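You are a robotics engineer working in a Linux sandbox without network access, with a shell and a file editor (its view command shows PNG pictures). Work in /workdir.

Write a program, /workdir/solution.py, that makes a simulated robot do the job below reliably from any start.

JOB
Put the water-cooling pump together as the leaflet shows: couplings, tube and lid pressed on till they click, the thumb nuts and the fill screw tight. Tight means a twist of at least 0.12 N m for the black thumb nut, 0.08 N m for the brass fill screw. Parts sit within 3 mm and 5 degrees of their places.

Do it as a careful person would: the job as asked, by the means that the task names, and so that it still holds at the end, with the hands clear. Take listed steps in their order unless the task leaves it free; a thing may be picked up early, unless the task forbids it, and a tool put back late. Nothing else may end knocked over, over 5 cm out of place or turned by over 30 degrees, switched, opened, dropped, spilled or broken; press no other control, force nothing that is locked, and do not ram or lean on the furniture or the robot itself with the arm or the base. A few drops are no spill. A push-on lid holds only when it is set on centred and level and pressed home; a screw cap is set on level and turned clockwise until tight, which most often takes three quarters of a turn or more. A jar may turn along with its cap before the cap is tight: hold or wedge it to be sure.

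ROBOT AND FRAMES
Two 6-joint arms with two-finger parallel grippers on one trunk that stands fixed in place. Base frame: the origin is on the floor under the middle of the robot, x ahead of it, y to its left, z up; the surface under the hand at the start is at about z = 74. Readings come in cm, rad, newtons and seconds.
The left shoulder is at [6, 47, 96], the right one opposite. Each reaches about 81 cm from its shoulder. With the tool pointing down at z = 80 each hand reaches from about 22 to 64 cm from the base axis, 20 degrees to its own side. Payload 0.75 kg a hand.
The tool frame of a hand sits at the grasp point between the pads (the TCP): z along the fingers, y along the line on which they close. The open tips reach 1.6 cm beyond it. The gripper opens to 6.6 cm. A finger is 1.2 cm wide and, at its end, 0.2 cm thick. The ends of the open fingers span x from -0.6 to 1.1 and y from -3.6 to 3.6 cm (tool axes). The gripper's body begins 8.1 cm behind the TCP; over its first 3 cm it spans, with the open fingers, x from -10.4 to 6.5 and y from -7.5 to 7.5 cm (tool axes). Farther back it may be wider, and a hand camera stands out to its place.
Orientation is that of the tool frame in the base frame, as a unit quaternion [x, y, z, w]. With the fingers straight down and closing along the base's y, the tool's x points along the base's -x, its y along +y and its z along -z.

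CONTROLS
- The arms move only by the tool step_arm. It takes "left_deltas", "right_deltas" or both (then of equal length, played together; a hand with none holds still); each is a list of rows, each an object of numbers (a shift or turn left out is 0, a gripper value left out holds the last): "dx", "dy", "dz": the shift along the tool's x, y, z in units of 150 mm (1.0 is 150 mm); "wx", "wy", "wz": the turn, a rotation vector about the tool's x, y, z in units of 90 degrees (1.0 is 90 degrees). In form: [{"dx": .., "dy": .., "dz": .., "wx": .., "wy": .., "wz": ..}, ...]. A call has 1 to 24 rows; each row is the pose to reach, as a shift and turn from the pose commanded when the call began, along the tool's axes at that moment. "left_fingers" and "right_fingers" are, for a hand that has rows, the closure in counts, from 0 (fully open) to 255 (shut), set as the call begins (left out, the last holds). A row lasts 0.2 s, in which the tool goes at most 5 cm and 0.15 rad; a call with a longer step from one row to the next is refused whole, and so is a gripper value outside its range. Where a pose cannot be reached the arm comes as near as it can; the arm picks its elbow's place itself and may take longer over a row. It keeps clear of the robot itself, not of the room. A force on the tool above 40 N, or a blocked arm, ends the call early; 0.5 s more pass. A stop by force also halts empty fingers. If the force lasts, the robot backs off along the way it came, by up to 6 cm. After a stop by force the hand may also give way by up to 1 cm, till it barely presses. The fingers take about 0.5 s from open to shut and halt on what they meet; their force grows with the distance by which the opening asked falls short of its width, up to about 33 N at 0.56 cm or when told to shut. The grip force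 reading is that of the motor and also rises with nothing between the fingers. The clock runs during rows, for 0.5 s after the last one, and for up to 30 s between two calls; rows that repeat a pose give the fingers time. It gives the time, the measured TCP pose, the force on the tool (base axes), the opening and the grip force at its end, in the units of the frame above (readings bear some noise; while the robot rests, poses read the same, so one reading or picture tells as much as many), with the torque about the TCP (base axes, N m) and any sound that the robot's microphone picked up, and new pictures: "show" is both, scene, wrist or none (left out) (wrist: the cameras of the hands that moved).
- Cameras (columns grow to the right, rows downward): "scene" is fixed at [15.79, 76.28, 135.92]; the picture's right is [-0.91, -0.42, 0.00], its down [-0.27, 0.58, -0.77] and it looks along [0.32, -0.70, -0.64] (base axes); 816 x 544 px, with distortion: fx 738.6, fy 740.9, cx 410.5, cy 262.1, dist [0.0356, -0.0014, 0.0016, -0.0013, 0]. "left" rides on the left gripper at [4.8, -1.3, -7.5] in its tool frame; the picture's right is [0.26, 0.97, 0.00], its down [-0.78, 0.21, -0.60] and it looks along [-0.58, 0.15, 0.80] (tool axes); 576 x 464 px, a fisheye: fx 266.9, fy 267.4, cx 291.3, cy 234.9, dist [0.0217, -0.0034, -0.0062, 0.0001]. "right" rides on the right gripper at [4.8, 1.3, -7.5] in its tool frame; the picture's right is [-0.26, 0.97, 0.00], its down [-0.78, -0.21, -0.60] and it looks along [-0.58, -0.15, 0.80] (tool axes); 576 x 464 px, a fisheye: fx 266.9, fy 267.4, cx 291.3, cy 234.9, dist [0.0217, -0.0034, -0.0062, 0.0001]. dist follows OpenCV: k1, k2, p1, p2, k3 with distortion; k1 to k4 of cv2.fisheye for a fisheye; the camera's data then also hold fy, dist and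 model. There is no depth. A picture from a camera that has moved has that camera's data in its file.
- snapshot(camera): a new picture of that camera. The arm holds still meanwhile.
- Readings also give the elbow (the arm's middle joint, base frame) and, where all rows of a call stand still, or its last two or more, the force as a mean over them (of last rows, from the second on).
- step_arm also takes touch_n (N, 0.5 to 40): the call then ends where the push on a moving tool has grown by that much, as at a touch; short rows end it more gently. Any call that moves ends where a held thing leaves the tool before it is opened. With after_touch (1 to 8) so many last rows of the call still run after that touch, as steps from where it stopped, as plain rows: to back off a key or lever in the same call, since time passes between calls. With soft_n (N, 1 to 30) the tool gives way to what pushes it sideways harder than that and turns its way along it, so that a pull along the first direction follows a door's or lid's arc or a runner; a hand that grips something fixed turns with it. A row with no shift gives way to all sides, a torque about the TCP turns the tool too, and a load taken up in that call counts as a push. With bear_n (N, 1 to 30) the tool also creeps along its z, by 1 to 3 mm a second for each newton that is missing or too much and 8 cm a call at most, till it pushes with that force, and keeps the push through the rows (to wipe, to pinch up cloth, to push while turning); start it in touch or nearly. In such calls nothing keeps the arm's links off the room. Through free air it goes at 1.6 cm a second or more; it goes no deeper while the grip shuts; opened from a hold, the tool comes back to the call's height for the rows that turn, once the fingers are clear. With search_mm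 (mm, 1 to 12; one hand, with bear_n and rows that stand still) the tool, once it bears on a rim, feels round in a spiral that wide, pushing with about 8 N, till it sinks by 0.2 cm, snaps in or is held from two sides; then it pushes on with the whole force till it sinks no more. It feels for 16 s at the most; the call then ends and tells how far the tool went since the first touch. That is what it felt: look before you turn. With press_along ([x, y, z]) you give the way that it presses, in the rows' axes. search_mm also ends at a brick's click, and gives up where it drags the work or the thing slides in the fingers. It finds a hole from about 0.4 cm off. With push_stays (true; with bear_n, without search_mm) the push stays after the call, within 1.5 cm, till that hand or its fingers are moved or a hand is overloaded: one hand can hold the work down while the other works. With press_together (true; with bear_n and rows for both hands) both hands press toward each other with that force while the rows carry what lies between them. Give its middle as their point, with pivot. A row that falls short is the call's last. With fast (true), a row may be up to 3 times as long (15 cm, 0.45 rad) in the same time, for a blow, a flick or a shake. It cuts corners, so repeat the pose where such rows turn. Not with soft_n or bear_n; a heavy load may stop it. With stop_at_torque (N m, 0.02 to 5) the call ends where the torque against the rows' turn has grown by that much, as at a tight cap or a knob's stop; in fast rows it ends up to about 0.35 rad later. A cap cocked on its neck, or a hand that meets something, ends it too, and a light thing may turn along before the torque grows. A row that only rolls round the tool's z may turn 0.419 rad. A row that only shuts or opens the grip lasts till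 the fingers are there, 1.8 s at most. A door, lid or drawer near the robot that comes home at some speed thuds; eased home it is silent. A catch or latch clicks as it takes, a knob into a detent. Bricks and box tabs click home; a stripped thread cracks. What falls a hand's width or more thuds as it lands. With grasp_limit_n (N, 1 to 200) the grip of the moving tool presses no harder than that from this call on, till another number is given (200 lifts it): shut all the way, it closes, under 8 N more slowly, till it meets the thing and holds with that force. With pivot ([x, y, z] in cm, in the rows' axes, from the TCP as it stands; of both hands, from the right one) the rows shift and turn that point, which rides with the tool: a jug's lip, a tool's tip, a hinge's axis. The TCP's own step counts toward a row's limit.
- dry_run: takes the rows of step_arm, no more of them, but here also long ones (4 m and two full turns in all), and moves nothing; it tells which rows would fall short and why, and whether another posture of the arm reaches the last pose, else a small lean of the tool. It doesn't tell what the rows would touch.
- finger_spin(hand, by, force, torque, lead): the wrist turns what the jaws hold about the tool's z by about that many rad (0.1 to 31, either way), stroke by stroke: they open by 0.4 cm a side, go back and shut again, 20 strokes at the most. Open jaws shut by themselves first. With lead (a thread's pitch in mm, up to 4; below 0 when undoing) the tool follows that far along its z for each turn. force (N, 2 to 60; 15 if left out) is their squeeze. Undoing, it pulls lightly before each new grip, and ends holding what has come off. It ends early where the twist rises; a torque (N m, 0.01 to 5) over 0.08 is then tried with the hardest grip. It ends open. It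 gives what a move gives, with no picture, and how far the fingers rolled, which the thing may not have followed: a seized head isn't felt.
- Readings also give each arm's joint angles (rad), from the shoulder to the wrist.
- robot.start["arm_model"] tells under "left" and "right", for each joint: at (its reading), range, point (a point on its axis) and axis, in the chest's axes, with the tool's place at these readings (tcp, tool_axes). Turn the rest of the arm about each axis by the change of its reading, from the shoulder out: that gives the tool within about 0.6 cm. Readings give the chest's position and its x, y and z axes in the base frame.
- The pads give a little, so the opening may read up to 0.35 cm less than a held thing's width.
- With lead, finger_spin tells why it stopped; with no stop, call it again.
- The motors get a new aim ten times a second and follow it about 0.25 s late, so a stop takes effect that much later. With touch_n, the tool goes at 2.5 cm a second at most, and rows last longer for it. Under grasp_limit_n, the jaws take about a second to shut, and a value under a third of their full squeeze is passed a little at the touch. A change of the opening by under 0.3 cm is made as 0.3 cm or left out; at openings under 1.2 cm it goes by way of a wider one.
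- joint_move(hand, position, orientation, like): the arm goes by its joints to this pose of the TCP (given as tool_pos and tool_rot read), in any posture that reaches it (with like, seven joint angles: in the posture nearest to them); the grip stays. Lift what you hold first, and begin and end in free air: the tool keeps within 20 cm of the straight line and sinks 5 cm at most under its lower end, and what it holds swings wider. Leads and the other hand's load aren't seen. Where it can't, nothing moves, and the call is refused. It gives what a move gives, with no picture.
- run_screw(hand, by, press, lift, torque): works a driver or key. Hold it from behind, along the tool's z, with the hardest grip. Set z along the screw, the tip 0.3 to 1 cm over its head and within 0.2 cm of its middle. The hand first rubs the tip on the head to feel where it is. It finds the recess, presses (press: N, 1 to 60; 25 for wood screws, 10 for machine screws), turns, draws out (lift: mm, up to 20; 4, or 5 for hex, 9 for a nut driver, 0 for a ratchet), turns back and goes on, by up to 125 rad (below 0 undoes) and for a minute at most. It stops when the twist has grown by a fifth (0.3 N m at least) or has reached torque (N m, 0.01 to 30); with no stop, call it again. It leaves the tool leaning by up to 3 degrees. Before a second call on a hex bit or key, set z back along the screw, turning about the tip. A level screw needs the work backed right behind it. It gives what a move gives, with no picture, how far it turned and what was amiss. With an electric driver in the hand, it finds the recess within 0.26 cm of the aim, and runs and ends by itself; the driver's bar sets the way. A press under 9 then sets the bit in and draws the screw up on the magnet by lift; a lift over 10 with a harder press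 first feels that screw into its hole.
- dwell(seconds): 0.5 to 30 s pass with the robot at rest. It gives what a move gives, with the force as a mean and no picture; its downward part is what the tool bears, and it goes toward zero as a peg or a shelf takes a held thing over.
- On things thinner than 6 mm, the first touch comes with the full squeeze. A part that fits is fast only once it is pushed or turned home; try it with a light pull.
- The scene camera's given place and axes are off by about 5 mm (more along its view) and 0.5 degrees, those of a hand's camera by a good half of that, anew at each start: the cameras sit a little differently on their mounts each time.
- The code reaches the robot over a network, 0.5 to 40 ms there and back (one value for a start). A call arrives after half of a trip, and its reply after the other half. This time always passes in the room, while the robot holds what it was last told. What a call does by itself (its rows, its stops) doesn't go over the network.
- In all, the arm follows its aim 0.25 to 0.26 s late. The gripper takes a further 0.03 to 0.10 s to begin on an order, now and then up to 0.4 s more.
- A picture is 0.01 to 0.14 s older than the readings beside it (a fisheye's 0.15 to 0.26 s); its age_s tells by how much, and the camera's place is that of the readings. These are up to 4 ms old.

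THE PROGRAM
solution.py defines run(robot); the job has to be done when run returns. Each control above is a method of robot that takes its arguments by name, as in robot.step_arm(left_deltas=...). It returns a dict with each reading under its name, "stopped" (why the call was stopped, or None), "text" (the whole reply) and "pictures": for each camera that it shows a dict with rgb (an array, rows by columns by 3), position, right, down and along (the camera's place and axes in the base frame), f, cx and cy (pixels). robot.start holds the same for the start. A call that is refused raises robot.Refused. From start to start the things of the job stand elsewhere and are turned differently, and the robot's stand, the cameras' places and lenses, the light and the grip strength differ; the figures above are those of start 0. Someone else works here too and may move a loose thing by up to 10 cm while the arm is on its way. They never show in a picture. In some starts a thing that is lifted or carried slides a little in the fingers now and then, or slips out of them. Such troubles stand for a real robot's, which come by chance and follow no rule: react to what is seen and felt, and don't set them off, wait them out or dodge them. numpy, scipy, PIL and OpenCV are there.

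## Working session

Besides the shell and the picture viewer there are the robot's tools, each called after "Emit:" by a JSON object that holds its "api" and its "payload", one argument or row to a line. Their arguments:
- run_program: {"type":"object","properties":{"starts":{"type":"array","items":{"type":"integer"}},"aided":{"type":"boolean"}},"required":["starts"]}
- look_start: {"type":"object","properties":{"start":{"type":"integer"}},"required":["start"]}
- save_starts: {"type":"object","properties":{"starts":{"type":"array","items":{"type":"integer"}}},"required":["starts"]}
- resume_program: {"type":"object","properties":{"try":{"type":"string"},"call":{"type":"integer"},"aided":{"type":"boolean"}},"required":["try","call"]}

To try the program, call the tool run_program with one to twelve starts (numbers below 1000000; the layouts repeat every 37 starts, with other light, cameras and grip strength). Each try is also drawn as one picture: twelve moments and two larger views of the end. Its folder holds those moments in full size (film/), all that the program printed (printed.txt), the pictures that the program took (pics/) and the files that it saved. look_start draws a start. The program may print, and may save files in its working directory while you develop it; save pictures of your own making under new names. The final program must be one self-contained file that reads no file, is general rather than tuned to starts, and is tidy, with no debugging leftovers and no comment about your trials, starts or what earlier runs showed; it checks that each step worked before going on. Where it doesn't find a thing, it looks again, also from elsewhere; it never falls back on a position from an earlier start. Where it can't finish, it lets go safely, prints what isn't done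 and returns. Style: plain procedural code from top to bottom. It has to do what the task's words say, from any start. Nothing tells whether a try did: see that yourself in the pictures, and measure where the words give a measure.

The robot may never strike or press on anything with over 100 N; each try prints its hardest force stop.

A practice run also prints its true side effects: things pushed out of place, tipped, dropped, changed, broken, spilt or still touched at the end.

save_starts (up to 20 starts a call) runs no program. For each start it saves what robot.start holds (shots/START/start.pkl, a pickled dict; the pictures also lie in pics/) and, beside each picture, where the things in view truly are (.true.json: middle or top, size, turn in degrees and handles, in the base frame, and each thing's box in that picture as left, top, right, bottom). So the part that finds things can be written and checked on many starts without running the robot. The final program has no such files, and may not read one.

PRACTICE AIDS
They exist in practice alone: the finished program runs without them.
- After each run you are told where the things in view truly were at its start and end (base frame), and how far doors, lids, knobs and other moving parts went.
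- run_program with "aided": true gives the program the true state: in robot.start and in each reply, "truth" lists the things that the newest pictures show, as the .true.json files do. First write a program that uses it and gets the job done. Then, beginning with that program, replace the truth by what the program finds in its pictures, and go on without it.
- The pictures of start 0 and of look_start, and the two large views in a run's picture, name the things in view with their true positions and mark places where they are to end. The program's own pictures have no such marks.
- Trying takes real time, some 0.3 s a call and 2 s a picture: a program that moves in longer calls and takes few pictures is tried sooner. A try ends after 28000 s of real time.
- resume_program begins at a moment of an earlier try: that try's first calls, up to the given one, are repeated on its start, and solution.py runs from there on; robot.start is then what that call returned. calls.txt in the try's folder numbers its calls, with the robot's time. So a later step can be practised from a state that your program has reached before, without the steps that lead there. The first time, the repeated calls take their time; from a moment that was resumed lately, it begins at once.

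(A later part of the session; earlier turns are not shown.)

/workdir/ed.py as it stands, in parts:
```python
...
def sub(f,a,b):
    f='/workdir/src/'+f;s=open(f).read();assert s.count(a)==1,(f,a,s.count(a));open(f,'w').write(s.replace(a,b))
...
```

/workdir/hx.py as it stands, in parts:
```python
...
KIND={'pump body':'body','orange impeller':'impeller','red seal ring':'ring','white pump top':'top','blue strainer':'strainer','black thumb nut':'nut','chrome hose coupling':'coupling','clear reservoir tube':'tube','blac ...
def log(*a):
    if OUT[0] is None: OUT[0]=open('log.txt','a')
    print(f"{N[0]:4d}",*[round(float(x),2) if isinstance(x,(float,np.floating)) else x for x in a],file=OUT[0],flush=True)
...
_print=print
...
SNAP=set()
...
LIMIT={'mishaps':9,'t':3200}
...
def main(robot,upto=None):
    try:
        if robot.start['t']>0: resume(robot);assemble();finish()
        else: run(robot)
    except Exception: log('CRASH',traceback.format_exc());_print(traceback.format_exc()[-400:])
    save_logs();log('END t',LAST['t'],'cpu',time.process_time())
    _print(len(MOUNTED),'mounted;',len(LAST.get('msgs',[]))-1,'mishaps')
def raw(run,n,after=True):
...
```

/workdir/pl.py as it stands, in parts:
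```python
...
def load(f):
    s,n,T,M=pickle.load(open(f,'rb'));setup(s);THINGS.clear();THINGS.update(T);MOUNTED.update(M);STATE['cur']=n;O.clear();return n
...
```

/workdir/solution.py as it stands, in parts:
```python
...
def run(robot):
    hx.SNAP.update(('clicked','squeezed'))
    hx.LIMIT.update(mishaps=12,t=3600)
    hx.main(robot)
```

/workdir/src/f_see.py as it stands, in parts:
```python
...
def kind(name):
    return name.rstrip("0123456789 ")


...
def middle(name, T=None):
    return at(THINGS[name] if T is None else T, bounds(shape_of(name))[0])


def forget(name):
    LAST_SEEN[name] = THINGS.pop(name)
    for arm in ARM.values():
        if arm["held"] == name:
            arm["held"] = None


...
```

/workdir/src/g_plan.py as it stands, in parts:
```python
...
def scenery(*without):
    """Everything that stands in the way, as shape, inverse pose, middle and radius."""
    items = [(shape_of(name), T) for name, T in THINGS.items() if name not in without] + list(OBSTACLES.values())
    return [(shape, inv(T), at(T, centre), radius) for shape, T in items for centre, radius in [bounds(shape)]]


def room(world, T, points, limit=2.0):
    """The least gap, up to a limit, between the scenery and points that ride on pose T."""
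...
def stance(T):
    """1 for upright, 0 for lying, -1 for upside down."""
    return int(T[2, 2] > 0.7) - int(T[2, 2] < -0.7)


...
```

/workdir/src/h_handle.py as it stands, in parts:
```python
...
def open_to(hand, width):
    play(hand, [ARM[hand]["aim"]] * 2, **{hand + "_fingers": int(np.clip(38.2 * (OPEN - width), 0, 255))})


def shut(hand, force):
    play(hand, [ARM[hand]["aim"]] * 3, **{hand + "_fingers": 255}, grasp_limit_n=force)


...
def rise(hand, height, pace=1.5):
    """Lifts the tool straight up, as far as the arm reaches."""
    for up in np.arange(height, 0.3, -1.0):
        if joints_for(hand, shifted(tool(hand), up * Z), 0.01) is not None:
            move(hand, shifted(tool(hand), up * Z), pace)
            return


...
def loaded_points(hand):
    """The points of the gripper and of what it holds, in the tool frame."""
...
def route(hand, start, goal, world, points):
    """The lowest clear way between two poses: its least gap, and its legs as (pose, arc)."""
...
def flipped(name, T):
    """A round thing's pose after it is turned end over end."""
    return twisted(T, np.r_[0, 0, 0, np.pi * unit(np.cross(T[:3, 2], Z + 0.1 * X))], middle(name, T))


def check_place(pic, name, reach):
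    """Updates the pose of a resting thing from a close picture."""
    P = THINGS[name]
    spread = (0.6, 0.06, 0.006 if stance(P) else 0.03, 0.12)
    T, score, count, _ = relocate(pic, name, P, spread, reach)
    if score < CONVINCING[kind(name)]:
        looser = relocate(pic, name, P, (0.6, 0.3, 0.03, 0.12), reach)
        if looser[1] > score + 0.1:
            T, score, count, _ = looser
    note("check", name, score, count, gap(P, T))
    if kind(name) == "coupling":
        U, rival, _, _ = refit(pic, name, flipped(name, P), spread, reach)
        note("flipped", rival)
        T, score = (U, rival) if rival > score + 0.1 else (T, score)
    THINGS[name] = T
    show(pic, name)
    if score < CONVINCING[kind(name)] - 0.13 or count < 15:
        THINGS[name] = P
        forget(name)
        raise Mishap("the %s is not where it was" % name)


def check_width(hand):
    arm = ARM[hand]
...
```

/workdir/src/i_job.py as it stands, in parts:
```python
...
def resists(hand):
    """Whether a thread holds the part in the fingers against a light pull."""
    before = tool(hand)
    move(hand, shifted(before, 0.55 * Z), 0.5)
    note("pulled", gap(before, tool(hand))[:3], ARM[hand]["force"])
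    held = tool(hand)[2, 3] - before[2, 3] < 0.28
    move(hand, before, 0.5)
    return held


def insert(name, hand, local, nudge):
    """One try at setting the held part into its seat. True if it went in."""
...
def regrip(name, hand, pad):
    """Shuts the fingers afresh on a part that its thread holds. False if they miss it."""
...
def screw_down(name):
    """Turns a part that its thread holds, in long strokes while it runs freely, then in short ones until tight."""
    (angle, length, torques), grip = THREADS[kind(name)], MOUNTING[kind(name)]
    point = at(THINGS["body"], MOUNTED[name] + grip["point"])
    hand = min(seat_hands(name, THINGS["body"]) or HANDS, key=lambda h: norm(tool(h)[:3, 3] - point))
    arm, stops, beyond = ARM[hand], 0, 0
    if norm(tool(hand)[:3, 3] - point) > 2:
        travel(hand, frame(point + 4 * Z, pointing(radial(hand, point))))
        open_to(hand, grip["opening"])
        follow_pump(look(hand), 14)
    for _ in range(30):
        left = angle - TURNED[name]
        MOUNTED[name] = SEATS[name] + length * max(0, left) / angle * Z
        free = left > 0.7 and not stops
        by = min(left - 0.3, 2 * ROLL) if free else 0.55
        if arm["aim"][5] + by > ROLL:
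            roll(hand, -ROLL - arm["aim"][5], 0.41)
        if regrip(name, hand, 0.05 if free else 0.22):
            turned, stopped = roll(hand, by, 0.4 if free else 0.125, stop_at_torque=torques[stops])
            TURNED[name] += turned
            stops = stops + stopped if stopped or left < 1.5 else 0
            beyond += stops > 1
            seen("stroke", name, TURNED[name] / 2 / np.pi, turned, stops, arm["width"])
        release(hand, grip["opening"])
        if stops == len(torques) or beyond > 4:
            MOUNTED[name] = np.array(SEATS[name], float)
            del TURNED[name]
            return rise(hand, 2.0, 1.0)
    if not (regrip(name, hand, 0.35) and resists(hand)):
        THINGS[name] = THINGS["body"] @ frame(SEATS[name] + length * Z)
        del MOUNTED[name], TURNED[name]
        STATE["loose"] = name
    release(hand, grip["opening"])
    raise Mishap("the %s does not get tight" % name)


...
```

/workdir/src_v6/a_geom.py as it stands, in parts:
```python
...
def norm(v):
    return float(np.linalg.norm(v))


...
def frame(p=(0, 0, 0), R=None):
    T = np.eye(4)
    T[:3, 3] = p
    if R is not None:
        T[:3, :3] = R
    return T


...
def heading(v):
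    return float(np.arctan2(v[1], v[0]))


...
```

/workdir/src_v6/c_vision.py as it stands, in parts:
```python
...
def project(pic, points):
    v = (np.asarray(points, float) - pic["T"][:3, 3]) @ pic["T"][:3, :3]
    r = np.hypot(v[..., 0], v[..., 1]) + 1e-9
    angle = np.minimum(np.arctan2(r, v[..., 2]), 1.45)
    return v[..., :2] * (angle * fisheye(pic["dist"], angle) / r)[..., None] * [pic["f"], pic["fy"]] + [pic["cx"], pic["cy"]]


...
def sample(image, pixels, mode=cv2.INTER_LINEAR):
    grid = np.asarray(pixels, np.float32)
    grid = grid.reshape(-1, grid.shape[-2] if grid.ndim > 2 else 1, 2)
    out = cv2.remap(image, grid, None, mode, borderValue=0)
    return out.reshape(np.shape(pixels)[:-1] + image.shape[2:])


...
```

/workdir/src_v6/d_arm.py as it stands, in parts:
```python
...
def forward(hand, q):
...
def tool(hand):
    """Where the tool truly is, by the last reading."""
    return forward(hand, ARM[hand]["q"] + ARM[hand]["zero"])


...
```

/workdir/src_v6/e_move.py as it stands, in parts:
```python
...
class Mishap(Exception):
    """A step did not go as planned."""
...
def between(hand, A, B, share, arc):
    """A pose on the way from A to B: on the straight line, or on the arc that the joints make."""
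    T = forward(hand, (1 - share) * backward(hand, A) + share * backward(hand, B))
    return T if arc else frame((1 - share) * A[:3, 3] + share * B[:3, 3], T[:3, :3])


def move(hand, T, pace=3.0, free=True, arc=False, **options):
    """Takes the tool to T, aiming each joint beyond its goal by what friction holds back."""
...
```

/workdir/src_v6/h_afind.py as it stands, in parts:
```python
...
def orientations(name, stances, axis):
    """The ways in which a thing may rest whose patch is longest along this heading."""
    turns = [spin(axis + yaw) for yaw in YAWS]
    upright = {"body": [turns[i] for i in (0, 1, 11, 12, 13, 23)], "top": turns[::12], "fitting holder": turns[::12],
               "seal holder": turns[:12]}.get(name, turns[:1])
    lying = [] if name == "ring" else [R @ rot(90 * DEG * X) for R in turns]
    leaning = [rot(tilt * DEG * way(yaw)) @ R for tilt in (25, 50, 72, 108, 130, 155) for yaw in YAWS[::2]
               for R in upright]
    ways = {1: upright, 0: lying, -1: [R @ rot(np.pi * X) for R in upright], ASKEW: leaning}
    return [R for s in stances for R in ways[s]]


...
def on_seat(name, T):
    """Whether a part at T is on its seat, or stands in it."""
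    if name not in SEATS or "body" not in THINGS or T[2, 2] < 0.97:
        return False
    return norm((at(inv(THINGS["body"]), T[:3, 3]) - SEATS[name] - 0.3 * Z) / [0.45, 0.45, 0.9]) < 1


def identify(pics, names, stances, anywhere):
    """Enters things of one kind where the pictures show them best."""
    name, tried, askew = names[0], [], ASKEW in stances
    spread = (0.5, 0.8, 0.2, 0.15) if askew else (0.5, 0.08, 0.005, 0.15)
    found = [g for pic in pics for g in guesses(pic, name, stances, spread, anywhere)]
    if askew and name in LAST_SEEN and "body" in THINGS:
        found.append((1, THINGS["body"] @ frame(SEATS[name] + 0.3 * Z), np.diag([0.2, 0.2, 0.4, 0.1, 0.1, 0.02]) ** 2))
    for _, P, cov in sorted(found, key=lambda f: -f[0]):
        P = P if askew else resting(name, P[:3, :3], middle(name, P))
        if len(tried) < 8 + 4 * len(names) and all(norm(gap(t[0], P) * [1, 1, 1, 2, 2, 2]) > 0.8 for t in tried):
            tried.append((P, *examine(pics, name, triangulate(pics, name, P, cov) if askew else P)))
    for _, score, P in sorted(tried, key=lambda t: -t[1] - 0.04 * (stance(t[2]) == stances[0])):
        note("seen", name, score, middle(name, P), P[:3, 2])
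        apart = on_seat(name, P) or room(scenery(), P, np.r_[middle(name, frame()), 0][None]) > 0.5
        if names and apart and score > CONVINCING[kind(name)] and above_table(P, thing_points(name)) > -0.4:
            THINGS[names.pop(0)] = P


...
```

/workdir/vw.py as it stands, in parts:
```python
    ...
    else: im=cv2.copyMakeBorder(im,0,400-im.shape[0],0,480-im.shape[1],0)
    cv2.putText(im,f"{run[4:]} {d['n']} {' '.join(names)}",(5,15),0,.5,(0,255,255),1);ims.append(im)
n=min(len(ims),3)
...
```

```bash
cd /workdir; cat > zc.py <<'EOF'
# zc.py RUN n:name[:crop] ... raw crops without overlay
from hx import *
ims=[];run=sys.argv[1]
for a in sys.argv[2:]:
    if '_start' in a: run=a;continue
    a=a.split(':');pic,d=raw(run,int(a[0]));c=int(a[2]) if len(a)>2 else 80
    T=THINGS.get(a[1],d['things'].get(a[1]));im=(255*(pic['rgb'][...,::-1]/255.)**.6).astype(np.uint8)
    im=cv2.resize(cv2.getRectSubPix(im,(c,c),tuple(map(float,project(pic,middle(a[1],T))))),(320,320),interpolation=cv2.INTER_CUBIC)
    cv2.putText(im,f"{run[4:]} {d['n']}",(5,15),0,.5,(0,255,255),1);ims.append(im)
n=min(len(ims),4)
while len(ims)%n: ims.append(ims[0]*0)
cv2.imwrite('v/a.png',np.vstack([np.hstack(ims[i:i+n]) for i in range(0,len(ims),n)]))
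EOF
python3 zc.py 049_start8 "603:nut 2" "623:nut 2" "627:nut 2" "634:nut 2" "647:nut 2" "654:nut 2" "663:nut 2" "672:nut 2" "976:nut 2" "983:nut 2" "989:nut 2" "998:nut 2"
```

```text
(no output)
```

View /workdir/v/a.png

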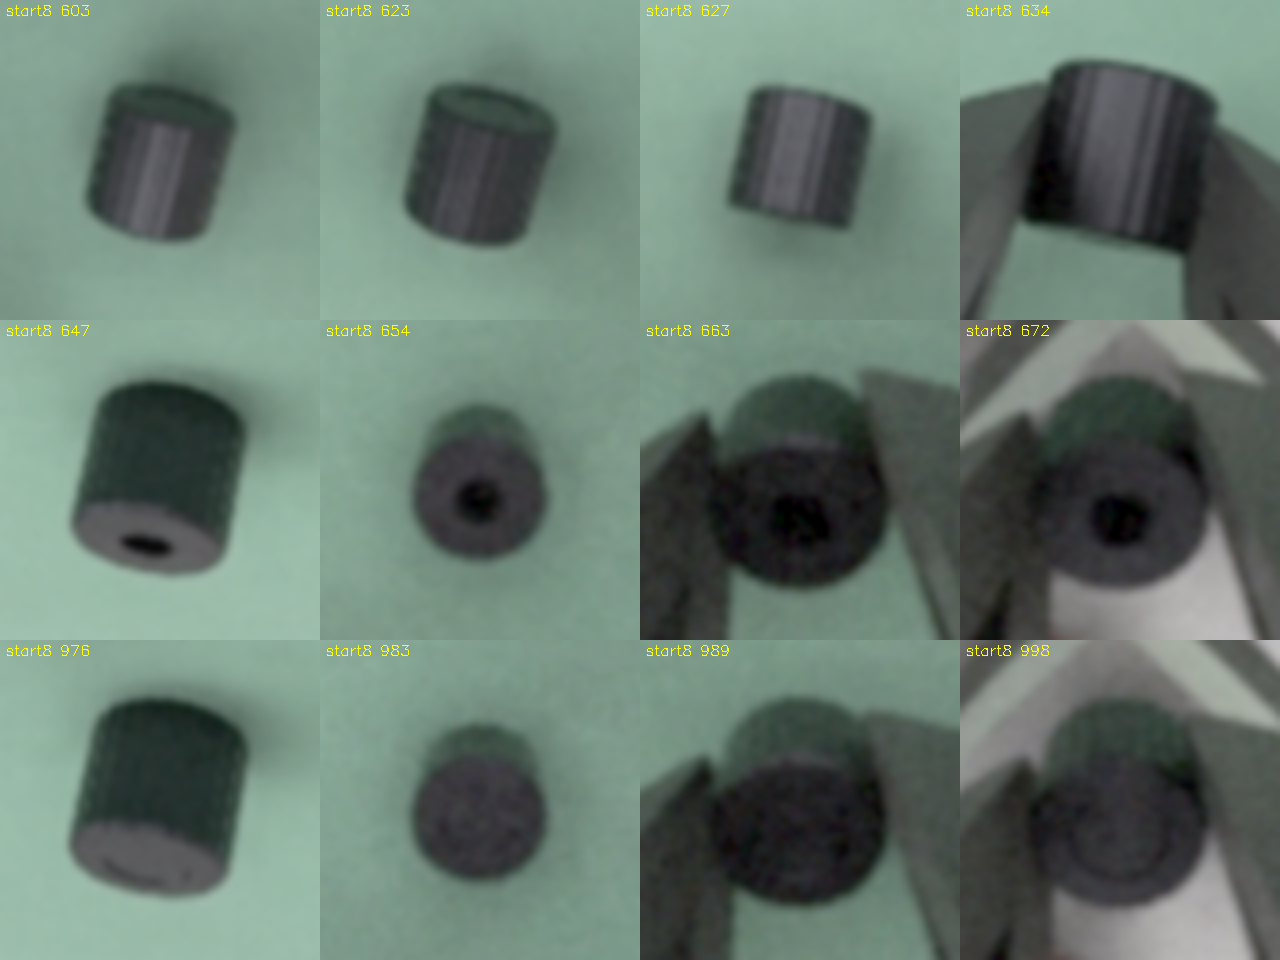

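```bash
cd /workdir; cat > t13.py <<'EOF'
from hx import *
import hx,re
R=[]
for d in sorted(glob.glob('runs/04[89]_start*')):
    run=d[5:]
    for l in open(d+'/log.txt'):
        m=re.match(r'\s*(\d+) check (nut \d)',l)
        if m:
            pic,e=raw(run,int(m[1]));n=m[2]
            if n in THINGS and stance(THINGS[n]):
                top=middle(n)+.7*Z
                i,o=(sample(pic['rgb'],project(pic,[top+r*way(y) for y in YAWS])).mean() for r in (.08,.52))
                t=[t for t in e['truth'] if KIND.get(t['name'])=='nut'];t=min(t,key=lambda t:norm(np.array(t['centre'])-middle(n)))
                R.append((round(i/o,2),round(o),t['tilt'],run,m[1]))
R.sort();hx._print(len(R));[hx._print(r) for r in R[:8]]
EOF
python3 t13.py; grep -B4 "  > .*held thing left" runs/04*/log.txt | cut -c1-150 | grep -v "^--" | tail -60
```

```text
82
(np.float64(0.08), 22, 180, '049_start8', '654')
(np.float64(0.17), 49, 180, '049_start8', '647')
(np.float64(0.87), 24, 0, '048_start18', '228')
(np.float64(0.93), 23, 0, '049_start16', '314')
(np.float64(0.94), 14, 0, '049_start25', '378')
(np.float64(0.94), 30, 0, '049_start25', '263')
(np.float64(0.95), 19, 0, '048_start13', '393')
(np.float64(0.96), 17, 0, '048_start13', '526')
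runs/041_start11/log.txt- 280 stroke nut 1 [-0.77  1.2   0.03] 5.38 5.64 False 1.49 TRUE [-0.03  0.07 -0.04] tilt 0 yaw -237 ERR [ 1.1   0.77 -0.07] l
runs/041_start11/log.txt- 284 pump 0.78 424 [-0.16  0.3   0.02  0.    0.    0.01]
runs/041_start11/log.txt- 289 stroke nut 1 [-0.93  1.4   0.01] 6.28 5.63 False 1.46 TRUE [-0.07  0.09 -0.04] tilt 0 yaw -118 ERR [ 1.28  0.91 -0.06] l
runs/041_start11/log.txt- 293 pump 0.79 416 [-0.02  0.17 -0.02 -0.   -0.   -0.04]
runs/041_start11/log.txt: 297   > ['stopped in row 20 (left hand): the held thing left the tool; the commanded pose is now the measured one']
runs/041_start11/log.txt- 318 grip nut 1 0.95 [0. 0. 0. 0. 0. 0.] 1.49
runs/041_start11/log.txt- 318 pump 0.39 429 [-1.09 -0.36 -0.02 -0.    0.   -0.01]
runs/041_start11/log.txt- 318 PRINT nut 1: the pump is not where it was
runs/041_start11/log.txt- 320 ===== nut 1 t 621.6 cpu 40.97
runs/041_start11/log.txt: 324   > ['stopped in row 17 (left hand): the held thing left the tool; the commanded pose is now the measured one']
runs/041_start12/log.txt-  93 bring impeller left [31.16 19.11 77.35]
runs/041_start12/log.txt-  96 check impeller 0.99 116 [ 0.07 -0.03 -0.01 -0.   -0.    0.  ]
runs/041_start12/log.txt- 100 took impeller 3.31 3.4
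runs/041_start12/log.txt- 102 grip impeller 0.98 [ 0.08  0.02 -0.02 -0.   -0.01  0.  ] 3.31
runs/041_start12/log.txt: 104   > ['stopped in row 6 (left hand): the held thing left the tool; the commanded pose is now the measured one']
runs/041_start12/log.txt- 338 stroke nut 1 [ 0.86 -2.92  0.03] 6.27 5.61 False 1.47 TRUE [-0.    0.06 -0.04] tilt 0 yaw -53 ERR [ 0.9   2.97 -0.07] le
runs/041_start12/log.txt- 342 pump 0.87 369 [-0.11  0.34  0.    0.   -0.    0.04]
runs/041_start12/log.txt- 347 stroke nut 1 [ 1.04 -3.45  0.01] 6.52 1.57 True 1.45 TRUE [ 0.03 -0.05 -0.04] tilt 0 yaw -55 ERR [ 1.95 -2.96 -0.02] lef
runs/041_start12/log.txt- 351 pump 0.81 358 [ 0.03 -0.03  0.06 -0.   -0.    0.02]
runs/041_start12/log.txt: 357   > ['stopped in row 11 (left hand): the held thing left the tool; the commanded pose is now the measured one']
runs/041_start6/log.txt- 244 stroke nut 1 [-1.1   2.3  -0.07] 5.38 5.62 False 1.46 TRUE [-0.03 -0.01  0.06] tilt 0 yaw 86 ERR [ 1.78 -1.82  0.1 ] left
runs/041_start6/log.txt- 248 pump 0.8 320 [-0.35 -0.22 -0.01 -0.   -0.   -0.05]
runs/041_start6/log.txt- 253 stroke nut 1 [-1.52  2.91 -0.06] 6.28 5.62 False 1.43 TRUE [-0.03  0.01 -0.04] tilt 0 yaw 194 ERR [ 2.3  -2.31  0.01] lef
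runs/041_start6/log.txt- 257 pump 0.81 308 [-0.37 -0.18  0.   -0.   -0.   -0.06]
runs/041_start6/log.txt: 260   > ['stopped in row 23 (left hand): the held thing left the tool; the commanded pose is now the measured one']
runs/041_start8/log.txt-  93 bring impeller right [43.45 -9.77 77.35]
runs/041_start8/log.txt-  99 check impeller 0.97 114 [-0.02 -0.01  0.02  0.   -0.   -0.  ]
runs/041_start8/log.txt- 104 took impeller 3.28 3.4
runs/041_start8/log.txt- 106 grip impeller 0.98 [-0.04 -0.02  0.09  0.   -0.02  0.  ] 3.28
runs/041_start8/log.txt: 109   > ['stopped in row 24 (right hand): the held thing left the tool; the commanded pose is now the measured one']
runs/041_start9/log.txt- 366 stroke nut 2 [0.14 0.91 0.04] 4.51 5.63 False 1.45 TRUE [-0.04 -0.02  0.06] tilt 0 yaw 263 ERR [ 0.92 -0.2   0.01] left
runs/041_start9/log.txt- 370 pump 0.73 212 [-0.16  0.09  0.    0.    0.    0.02]
runs/041_start9/log.txt- 376 stroke nut 2 [0.21 1.16 0.03] 5.41 5.63 False 1.48 TRUE [-0.07 -0.01 -0.04] tilt 0 yaw -60 ERR [ 1.18 -0.24 -0.08] left
runs/041_start9/log.txt- 380 pump 0.75 207 [-0.15  0.07  0.01  0.   -0.    0.02]
runs/041_start9/log.txt: 384   > ['stopped in row 22 (left hand): the held thing left the tool; the commanded pose is now the measured one']
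runs/041_start9/log.txt- 414 grip nut 2 0.97 [0. 0. 0. 0. 0. 0.] 1.45
runs/041_start9/log.txt- 414 pump 0.19 229 [ 0.32 -0.7  -0.1   0.    0.    0.07]
runs/041_start9/log.txt- 414 PRINT nut 2: the pump is not where it was
runs/041_start9/log.txt- 416 ===== nut 2 t 779.8 cpu 39.94
runs/041_start9/log.txt: 418   > ['stopped in row 3 (left hand): the held thing left the tool; the commanded pose is now the measured one']
runs/049_start20/log.txt-  75 bring ring left [38.94 33.99 77.01]
runs/049_start20/log.txt-  79 check ring 0.98 247 [ 0.01 -0.01 -0.04 -0.    0.   -0.05]
runs/049_start20/log.txt-  83 took ring 0.31 0.45
runs/049_start20/log.txt-  85 grip ring 0.99 [ 0.    0.01 -0.04  0.01 -0.01  0.08] 0.31
runs/049_start20/log.txt:  87   > ['stopped in row 5 (left hand): the held thing left the tool; the commanded pose is now the measured one']
runs/049_start20/log.txt-  99 bring ring left [38.26 28.91 77.01]
runs/049_start20/log.txt- 102 check ring 1.0 263 [ 0.03  0.04 -0.02  0.   -0.   -0.01]
runs/049_start20/log.txt- 106 took ring 0.34 0.35
runs/049_start20/log.txt- 108 grip ring 0.93 [ 0.06  0.06 -0.03 -0.02 -0.   -0.04] 0.34
runs/049_start20/log.txt: 110   > ['stopped in row 5 (left hand): the held thing left the tool; the commanded pose is now the measured one']
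runs/049_start8/log.txt- 698 pump 0.73 355 [ 0.01 -0.    0.    0.   -0.   -0.  ]
runs/049_start8/log.txt- 704 pump 0.75 363 [ 0.01  0.01 -0.01 -0.    0.    0.  ]
runs/049_start8/log.txt- 710 pump 0.76 345 [-0.02 -0.02  0.   -0.   -0.   -0.  ]
runs/049_start8/log.txt- 716 pump 0.73 350 [ 0.02  0.02 -0.02  0.    0.   -0.  ]
runs/049_start8/log.txt: 719   > ['stopped in row 1 (right hand): the held thing left the tool; the commanded pose is now the measured one']
```

```bash
cd /workdir; cat > t14.py <<'EOF'
from hx import *
import hx
run=sys.argv[1];raw(run,10);M=pickle.load(open(f'runs/{run}/logs.pkl','rb'))[1]
for n,h,q,f,w,held in M:
    if int(sys.argv[2])<=n<=int(sys.argv[3]):
        T=forward(h,q+ARM[h]['zero']);hx._print(n,h,T[:3,3],round(heading(-T[:3,0])/DEG),f,w,held)
EOF
python3 t14.py 049_start20 82 112; sed -n '83,88p;106,111p' runs/049_start20/calls.txt; grep -E "PRINT|rival" runs/046_start20/log.txt runs/04[1-5]_start20/log.txt | cut -c1-150; awk '$1>86 && $1<100' runs/049_start20/log.txt | cut -c1-150;  awk '$1>100 && $1<140' runs/049_start16/log.txt | cut -c1-150
```

```text
82 left [38.88 34.04 76.93] 0 [-1.5  0.5 -0.2] 1.51 None
83 left [38.99 34.   76.94] 0 [ 1.9 -0.2  0.5] 0.31 None
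84 left [39.19 33.92 80.11] 0 [-1.4  1.1  1.2] 0.31 ring
87 left [39.11 33.86 84.8 ] 0 [-0.3 -0.1 -0.1] 0.06 ring
88 left [39.15 33.87 84.8 ] 0 [ 4.  -1.3 -1.1] 0.06 ring
89 left [39.11 33.96 87.85] 0 [-0.3  0.3  0.8] 0.06 None
90 left [36.23 32.96 87.88] -25 [ 2.2 -2.   1.3] 0.06 None
91 left [35.95 32.99 86.81] -25 [-2.1  0.5 -2. ] 0.06 None
92 left [35.98 33.06 86.83] -25 [-1.5  2.3 -1.3] 6.61 None
94 left [39.1  34.69 87.02] -95 [ 1.2  0.1 -1.5] 6.61 None
96 left [37.18 30.11 86.99] 29 [ 1.   0.3 -0.5] 6.61 None
97 left [36.95 29.5  87.  ] 45 [ 6.5 -3.5 -1.4] 6.61 None
100 left [40.07 28.51 86.88] -15 [-2.1  1.4 -1.9] 6.61 None
101 left [40.17 28.3  79.88] -15 [ 1.9 -1.4 -0.9] 6.61 None
103 left [40.19 28.3  79.89] -15 [ 0.3  0.1 -1.1] 1.29 None
104 left [38.23 29.04 78.07] -15 [-1.1  1.2 -2.9] 1.29 None
105 left [38.19 29.   77.  ] -15 [-4.2  2.9 -1.8] 1.29 None
106 left [38.3  28.9  77.01] -15 [ 2.7 -1.2 -0.4] 0.34 None
107 left [38.41 28.82 80.09] -15 [-1.   0.6 -2.1] 0.34 ring
110 left [38.43 28.81 84.8 ] -15 [-0.3  0.8  0.2] 0.08 ring
111 left [38.48 28.79 84.76] -15 [ 7.6 -4.1 -1. ] 0.08 ring
112 left [38.38 28.86 87.87] -15 [-2.2  0.8 -1.4] 0.08 None
83 191.3 s step_arm
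84 193.0 s step_arm
85 193.5 s snapshot
86 193.6 s dry_run
87 195.4 s step_arm
88 196.9 s step_arm
106 233.1 s step_arm
107 234.8 s step_arm
108 235.3 s snapshot
109 235.4 s dry_run
110 237.2 s step_arm
111 238.8 s step_arm
runs/046_start20/log.txt:  55 rival 0.74 0.74 [-0.13  0.01 -0.05 -0.   -0.   -0.  ]
runs/046_start20/log.txt:  60 rival 0.76 0.76 [-0.13  0.02 -0.05 -0.   -0.   -0.  ]
runs/046_start20/log.txt:  62 rival 0.75 0.75 [-0.13  0.02 -0.04 -0.   -0.   -0.  ]
runs/046_start20/log.txt:  67 rival 0.74 0.74 [-0.14  0.02 -0.04 -0.   -0.01 -0.  ]
runs/046_start20/log.txt:  71 rival 0.74 0.74 [-0.14  0.02 -0.05 -0.   -0.01 -0.  ]
runs/046_start20/log.txt:  74 rival 0.75 0.75 [-0.13  0.02 -0.06 -0.01 -0.   -0.  ]
runs/046_start20/log.txt: 161 rival 0.57 0.7 [-0.16  0.07  0.3  -0.    0.02  0.  ]
runs/046_start20/log.txt: 165 rival 0.52 0.65 [-0.18  0.09  0.33 -0.    0.02  0.  ]
runs/046_start20/log.txt: 169 rival 0.55 0.62 [-0.08  0.05  0.2  -0.    0.03  0.  ]
runs/046_start20/log.txt: 173 rival 0.5 0.61 [-0.07  0.05  0.19 -0.    0.03  0.  ]
runs/046_start20/log.txt: 212 rival 0.52 0.53 [ 0.06  0.02 -0.12  0.   -0.   -0.01]
runs/046_start20/log.txt: 305 rival 0.13 0.83 [ 0.33 -0.01 -5.11  0.    0.93 -0.  ]
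runs/046_start20/log.txt: 315 PRINT tube: the tube is not where it was
runs/046_start20/log.txt: 373 rival 0.61 0.61 [ 0.19 -0.01 -0.04 -0.   -0.01  0.  ]
runs/046_start20/log.txt: 394 rival 0.53 0.57 [-0.01  0.02 -0.26 -0.   -0.01 -0.  ]
runs/046_start20/log.txt: 405 rival 0.61 0.6 [-0.02  0.04 -0.1  -0.    0.01  0.  ]
runs/046_start20/log.txt: 409 rival 0.61 0.57 [-0.01  0.04 -0.12 -0.    0.01  0.  ]
runs/046_start20/log.txt: 427 PRINT The pump is assembled.
  87   > ['stopped in row 5 (left hand): the held thing left the tool; the commanded pose is now the measured one']
  87 PRINT ring: stopped in row 5 (left hand): the held thing left the tool; the commanded pose is now the measured one
  89 ===== ring t 198.7 cpu 31.28
  99 bring ring left [38.26 28.91 77.01]
 104 check body 0.87 691 [-0.03 -0.01 -0.02  0.   -0.    0.  ]
 109 took body 5.58 5.55
 112 slid [ 0.63 -1.07 -0.59 -0.01  0.01 -0.03] [ 3.7 -1.5 -4.6]
 119 check body 0.91 693 [ 1.21  0.73 -0.03  0.   -0.   -0.09]
 120 relay impeller left [58.25 23.09 76.7 ] 0 0 [31.  2. 74.]
 125 check impeller 0.01 123 [ 0.03  0.12 -0.   -0.    0.    0.  ]
 125 PRINT impeller: the impeller is not where it was
 127 ===== impeller t 280.6 cpu 33.75
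 135 seen impeller 0.92 [57.46 17.03 75.17] [0. 0. 1.]
 135 seen impeller 0.92 [57.46 17.03 75.17] [-0. -0.  1.]
 135 seen impeller 0.36 [57.53 17.35 75.71] [-0.07 -1.   -0.  ]
 136 relay impeller left [57.11 17.03 76.7 ] 0 0 [31.  2. 74.]grep: runs/04[1-5]_start20/log.txt: No such file or directory
```

```bash
cd /workdir; cat > e_tmp.py <<'EOF'
from ed import *
sub('h_afind.py','''        apart = on_seat(name, P) or room(scenery(), P, np.r_[middle(name, frame()), 0][None]) > 0.5
''','''        apart = name == "ring" or on_seat(name, P) or room(scenery(), P, np.r_[middle(name, frame()), 0][None]) > 0.5
''')
sub('h_afind.py','''    lying = [] if name == "ring" else [R @ rot(90 * DEG * X) for R in turns]
''','''    lying = [R @ rot(90 * DEG * X) for R in turns]
''')
sub('h_afind.py','''    return [R for s in stances for R in ways[s]]''','''    return [R for s in stances for R in ways[s] if name != "ring" or R[2, 2] > 0.1]''')
sub('i_job.py','''    held = tool(hand)[2, 3] - before[2, 3] < 0.28
''','''    held = tool(hand)[2, 3] - before[2, 3] + 0.04 * ARM[hand]["force"][2] < 0.08
''')
sub('i_job.py','''    arm, stops, beyond = ARM[hand], 0, 0
''','''    arm, stops, beyond, misses = ARM[hand], 0, 0, 0
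''')
sub('i_job.py','''        if regrip(name, hand, 0.05 if free else 0.22):
''','''        misses = 0 if regrip(name, hand, 0.05 if free else 0.22) else misses + 1
        if not misses:
''')
sub('i_job.py','''            return rise(hand, 2.0, 1.0)
''','''            return rise(hand, 2.0, 1.0)
        if misses > 2:
            THINGS[name] = THINGS["body"] @ frame(MOUNTED.pop(name))
            forget(name)
            del TURNED[name]
            raise Mishap("the %s is not on its thread" % name)
''')
sub('h_handle.py','''def check_place(pic, name, reach):''','''def shows_bore(pic, name):
    """Whether the upper face of a standing nut is its underside, which has a dark hole."""
    face = middle(name) + 0.7 * Z
    inner, outer = (sample(pic["rgb"], project(pic, [face + r * way(yaw) for yaw in YAWS])).mean() for r in (0.08, 0.52))
    return inner < 0.5 * outer


def check_place(pic, name, reach):''')
sub('h_handle.py','''        raise Mishap("the %s is not where it was" % name)
''','''        raise Mishap("the %s is not where it was" % name)
    if kind(name) == "nut" and stance(T) == (1 if shows_bore(pic, name) else -1):
        THINGS[name] = flipped(name, T)
''')
EOF
python3 e_tmp.py; grep -n "def flipped" -A4 src/h_handle.py
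```

```text
135:def flipped(name, T):
136-    """A round thing's pose after it is turned end over end."""
137-    return twisted(T, np.r_[0, 0, 0, np.pi * unit(np.cross(T[:3, 2], Z + 0.1 * X))], middle(name, T))
138-
139-
```

```bash
cd /workdir; cat > sx.py <<'EOF'
"""Practice of the recovery: the harness itself lets each part fall once."""
import hx
from hx import *
def stress(robot,todo,prob=.7,times=1):
    rs=np.random.RandomState(int(abs(robot.start['left_tool_pos'][0]*1000))%100000);_travel=hx.travel;dropped={}
    def travel(hand,goal,pace=3.5):
        name=ARM[hand]['held']
        if name in todo and dropped.get(name,0)<times and STATE['busy']==hand and norm(gap(tool(hand),goal)[:2])>3 and rs.rand()<prob:
            least,legs=route(hand,tool(hand),goal,scenery(name),loaded_points(hand))
            if least>.5 and len(legs)==3:
                dropped[name]=dropped.get(name,0)+1
                if rs.rand()<.4: rise(hand,rs.uniform(2,4))
                else: move(hand,legs[0][0]);move(hand,between(hand,legs[0][0],legs[1][0],min(1,rs.uniform(.15,1.1)),True),arc=True)
                hx.log('DROP',name,middle(name))
                open_to(hand,min(OPEN,ARM[hand]['width']+1.5));shut(hand,20)
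                raise Mishap('let fall for practice')
        return _travel(hand,goal,pace)
    hx.travel=travel
    hx.undone=lambda:[n for n in todo if n not in MOUNTED or n in TURNED]
    def screw_down(name): TURNED.pop(name);MOUNTED[name]=SEATS[name]+THREADS[kind(name)][1]*Z*.9;rise(STATE['busy'],2,1)
    hx.screw_down=screw_down
EOF
cat > solution.py <<'EOF'
import sys; sys.path.insert(0,'/workdir')
import hx,sx
def run(robot):
    hx.SNAP.update(('clicked','squeezed'))
    hx.LIMIT.update(mishaps=24,t=2900)
    sx.stress(robot,['impeller','ring','top','nut 1','coupling 1','strainer','tube','lid','screw'])
    hx.main(robot)
EOF
python3 -c "import sx"
```

```text
(no output)
```

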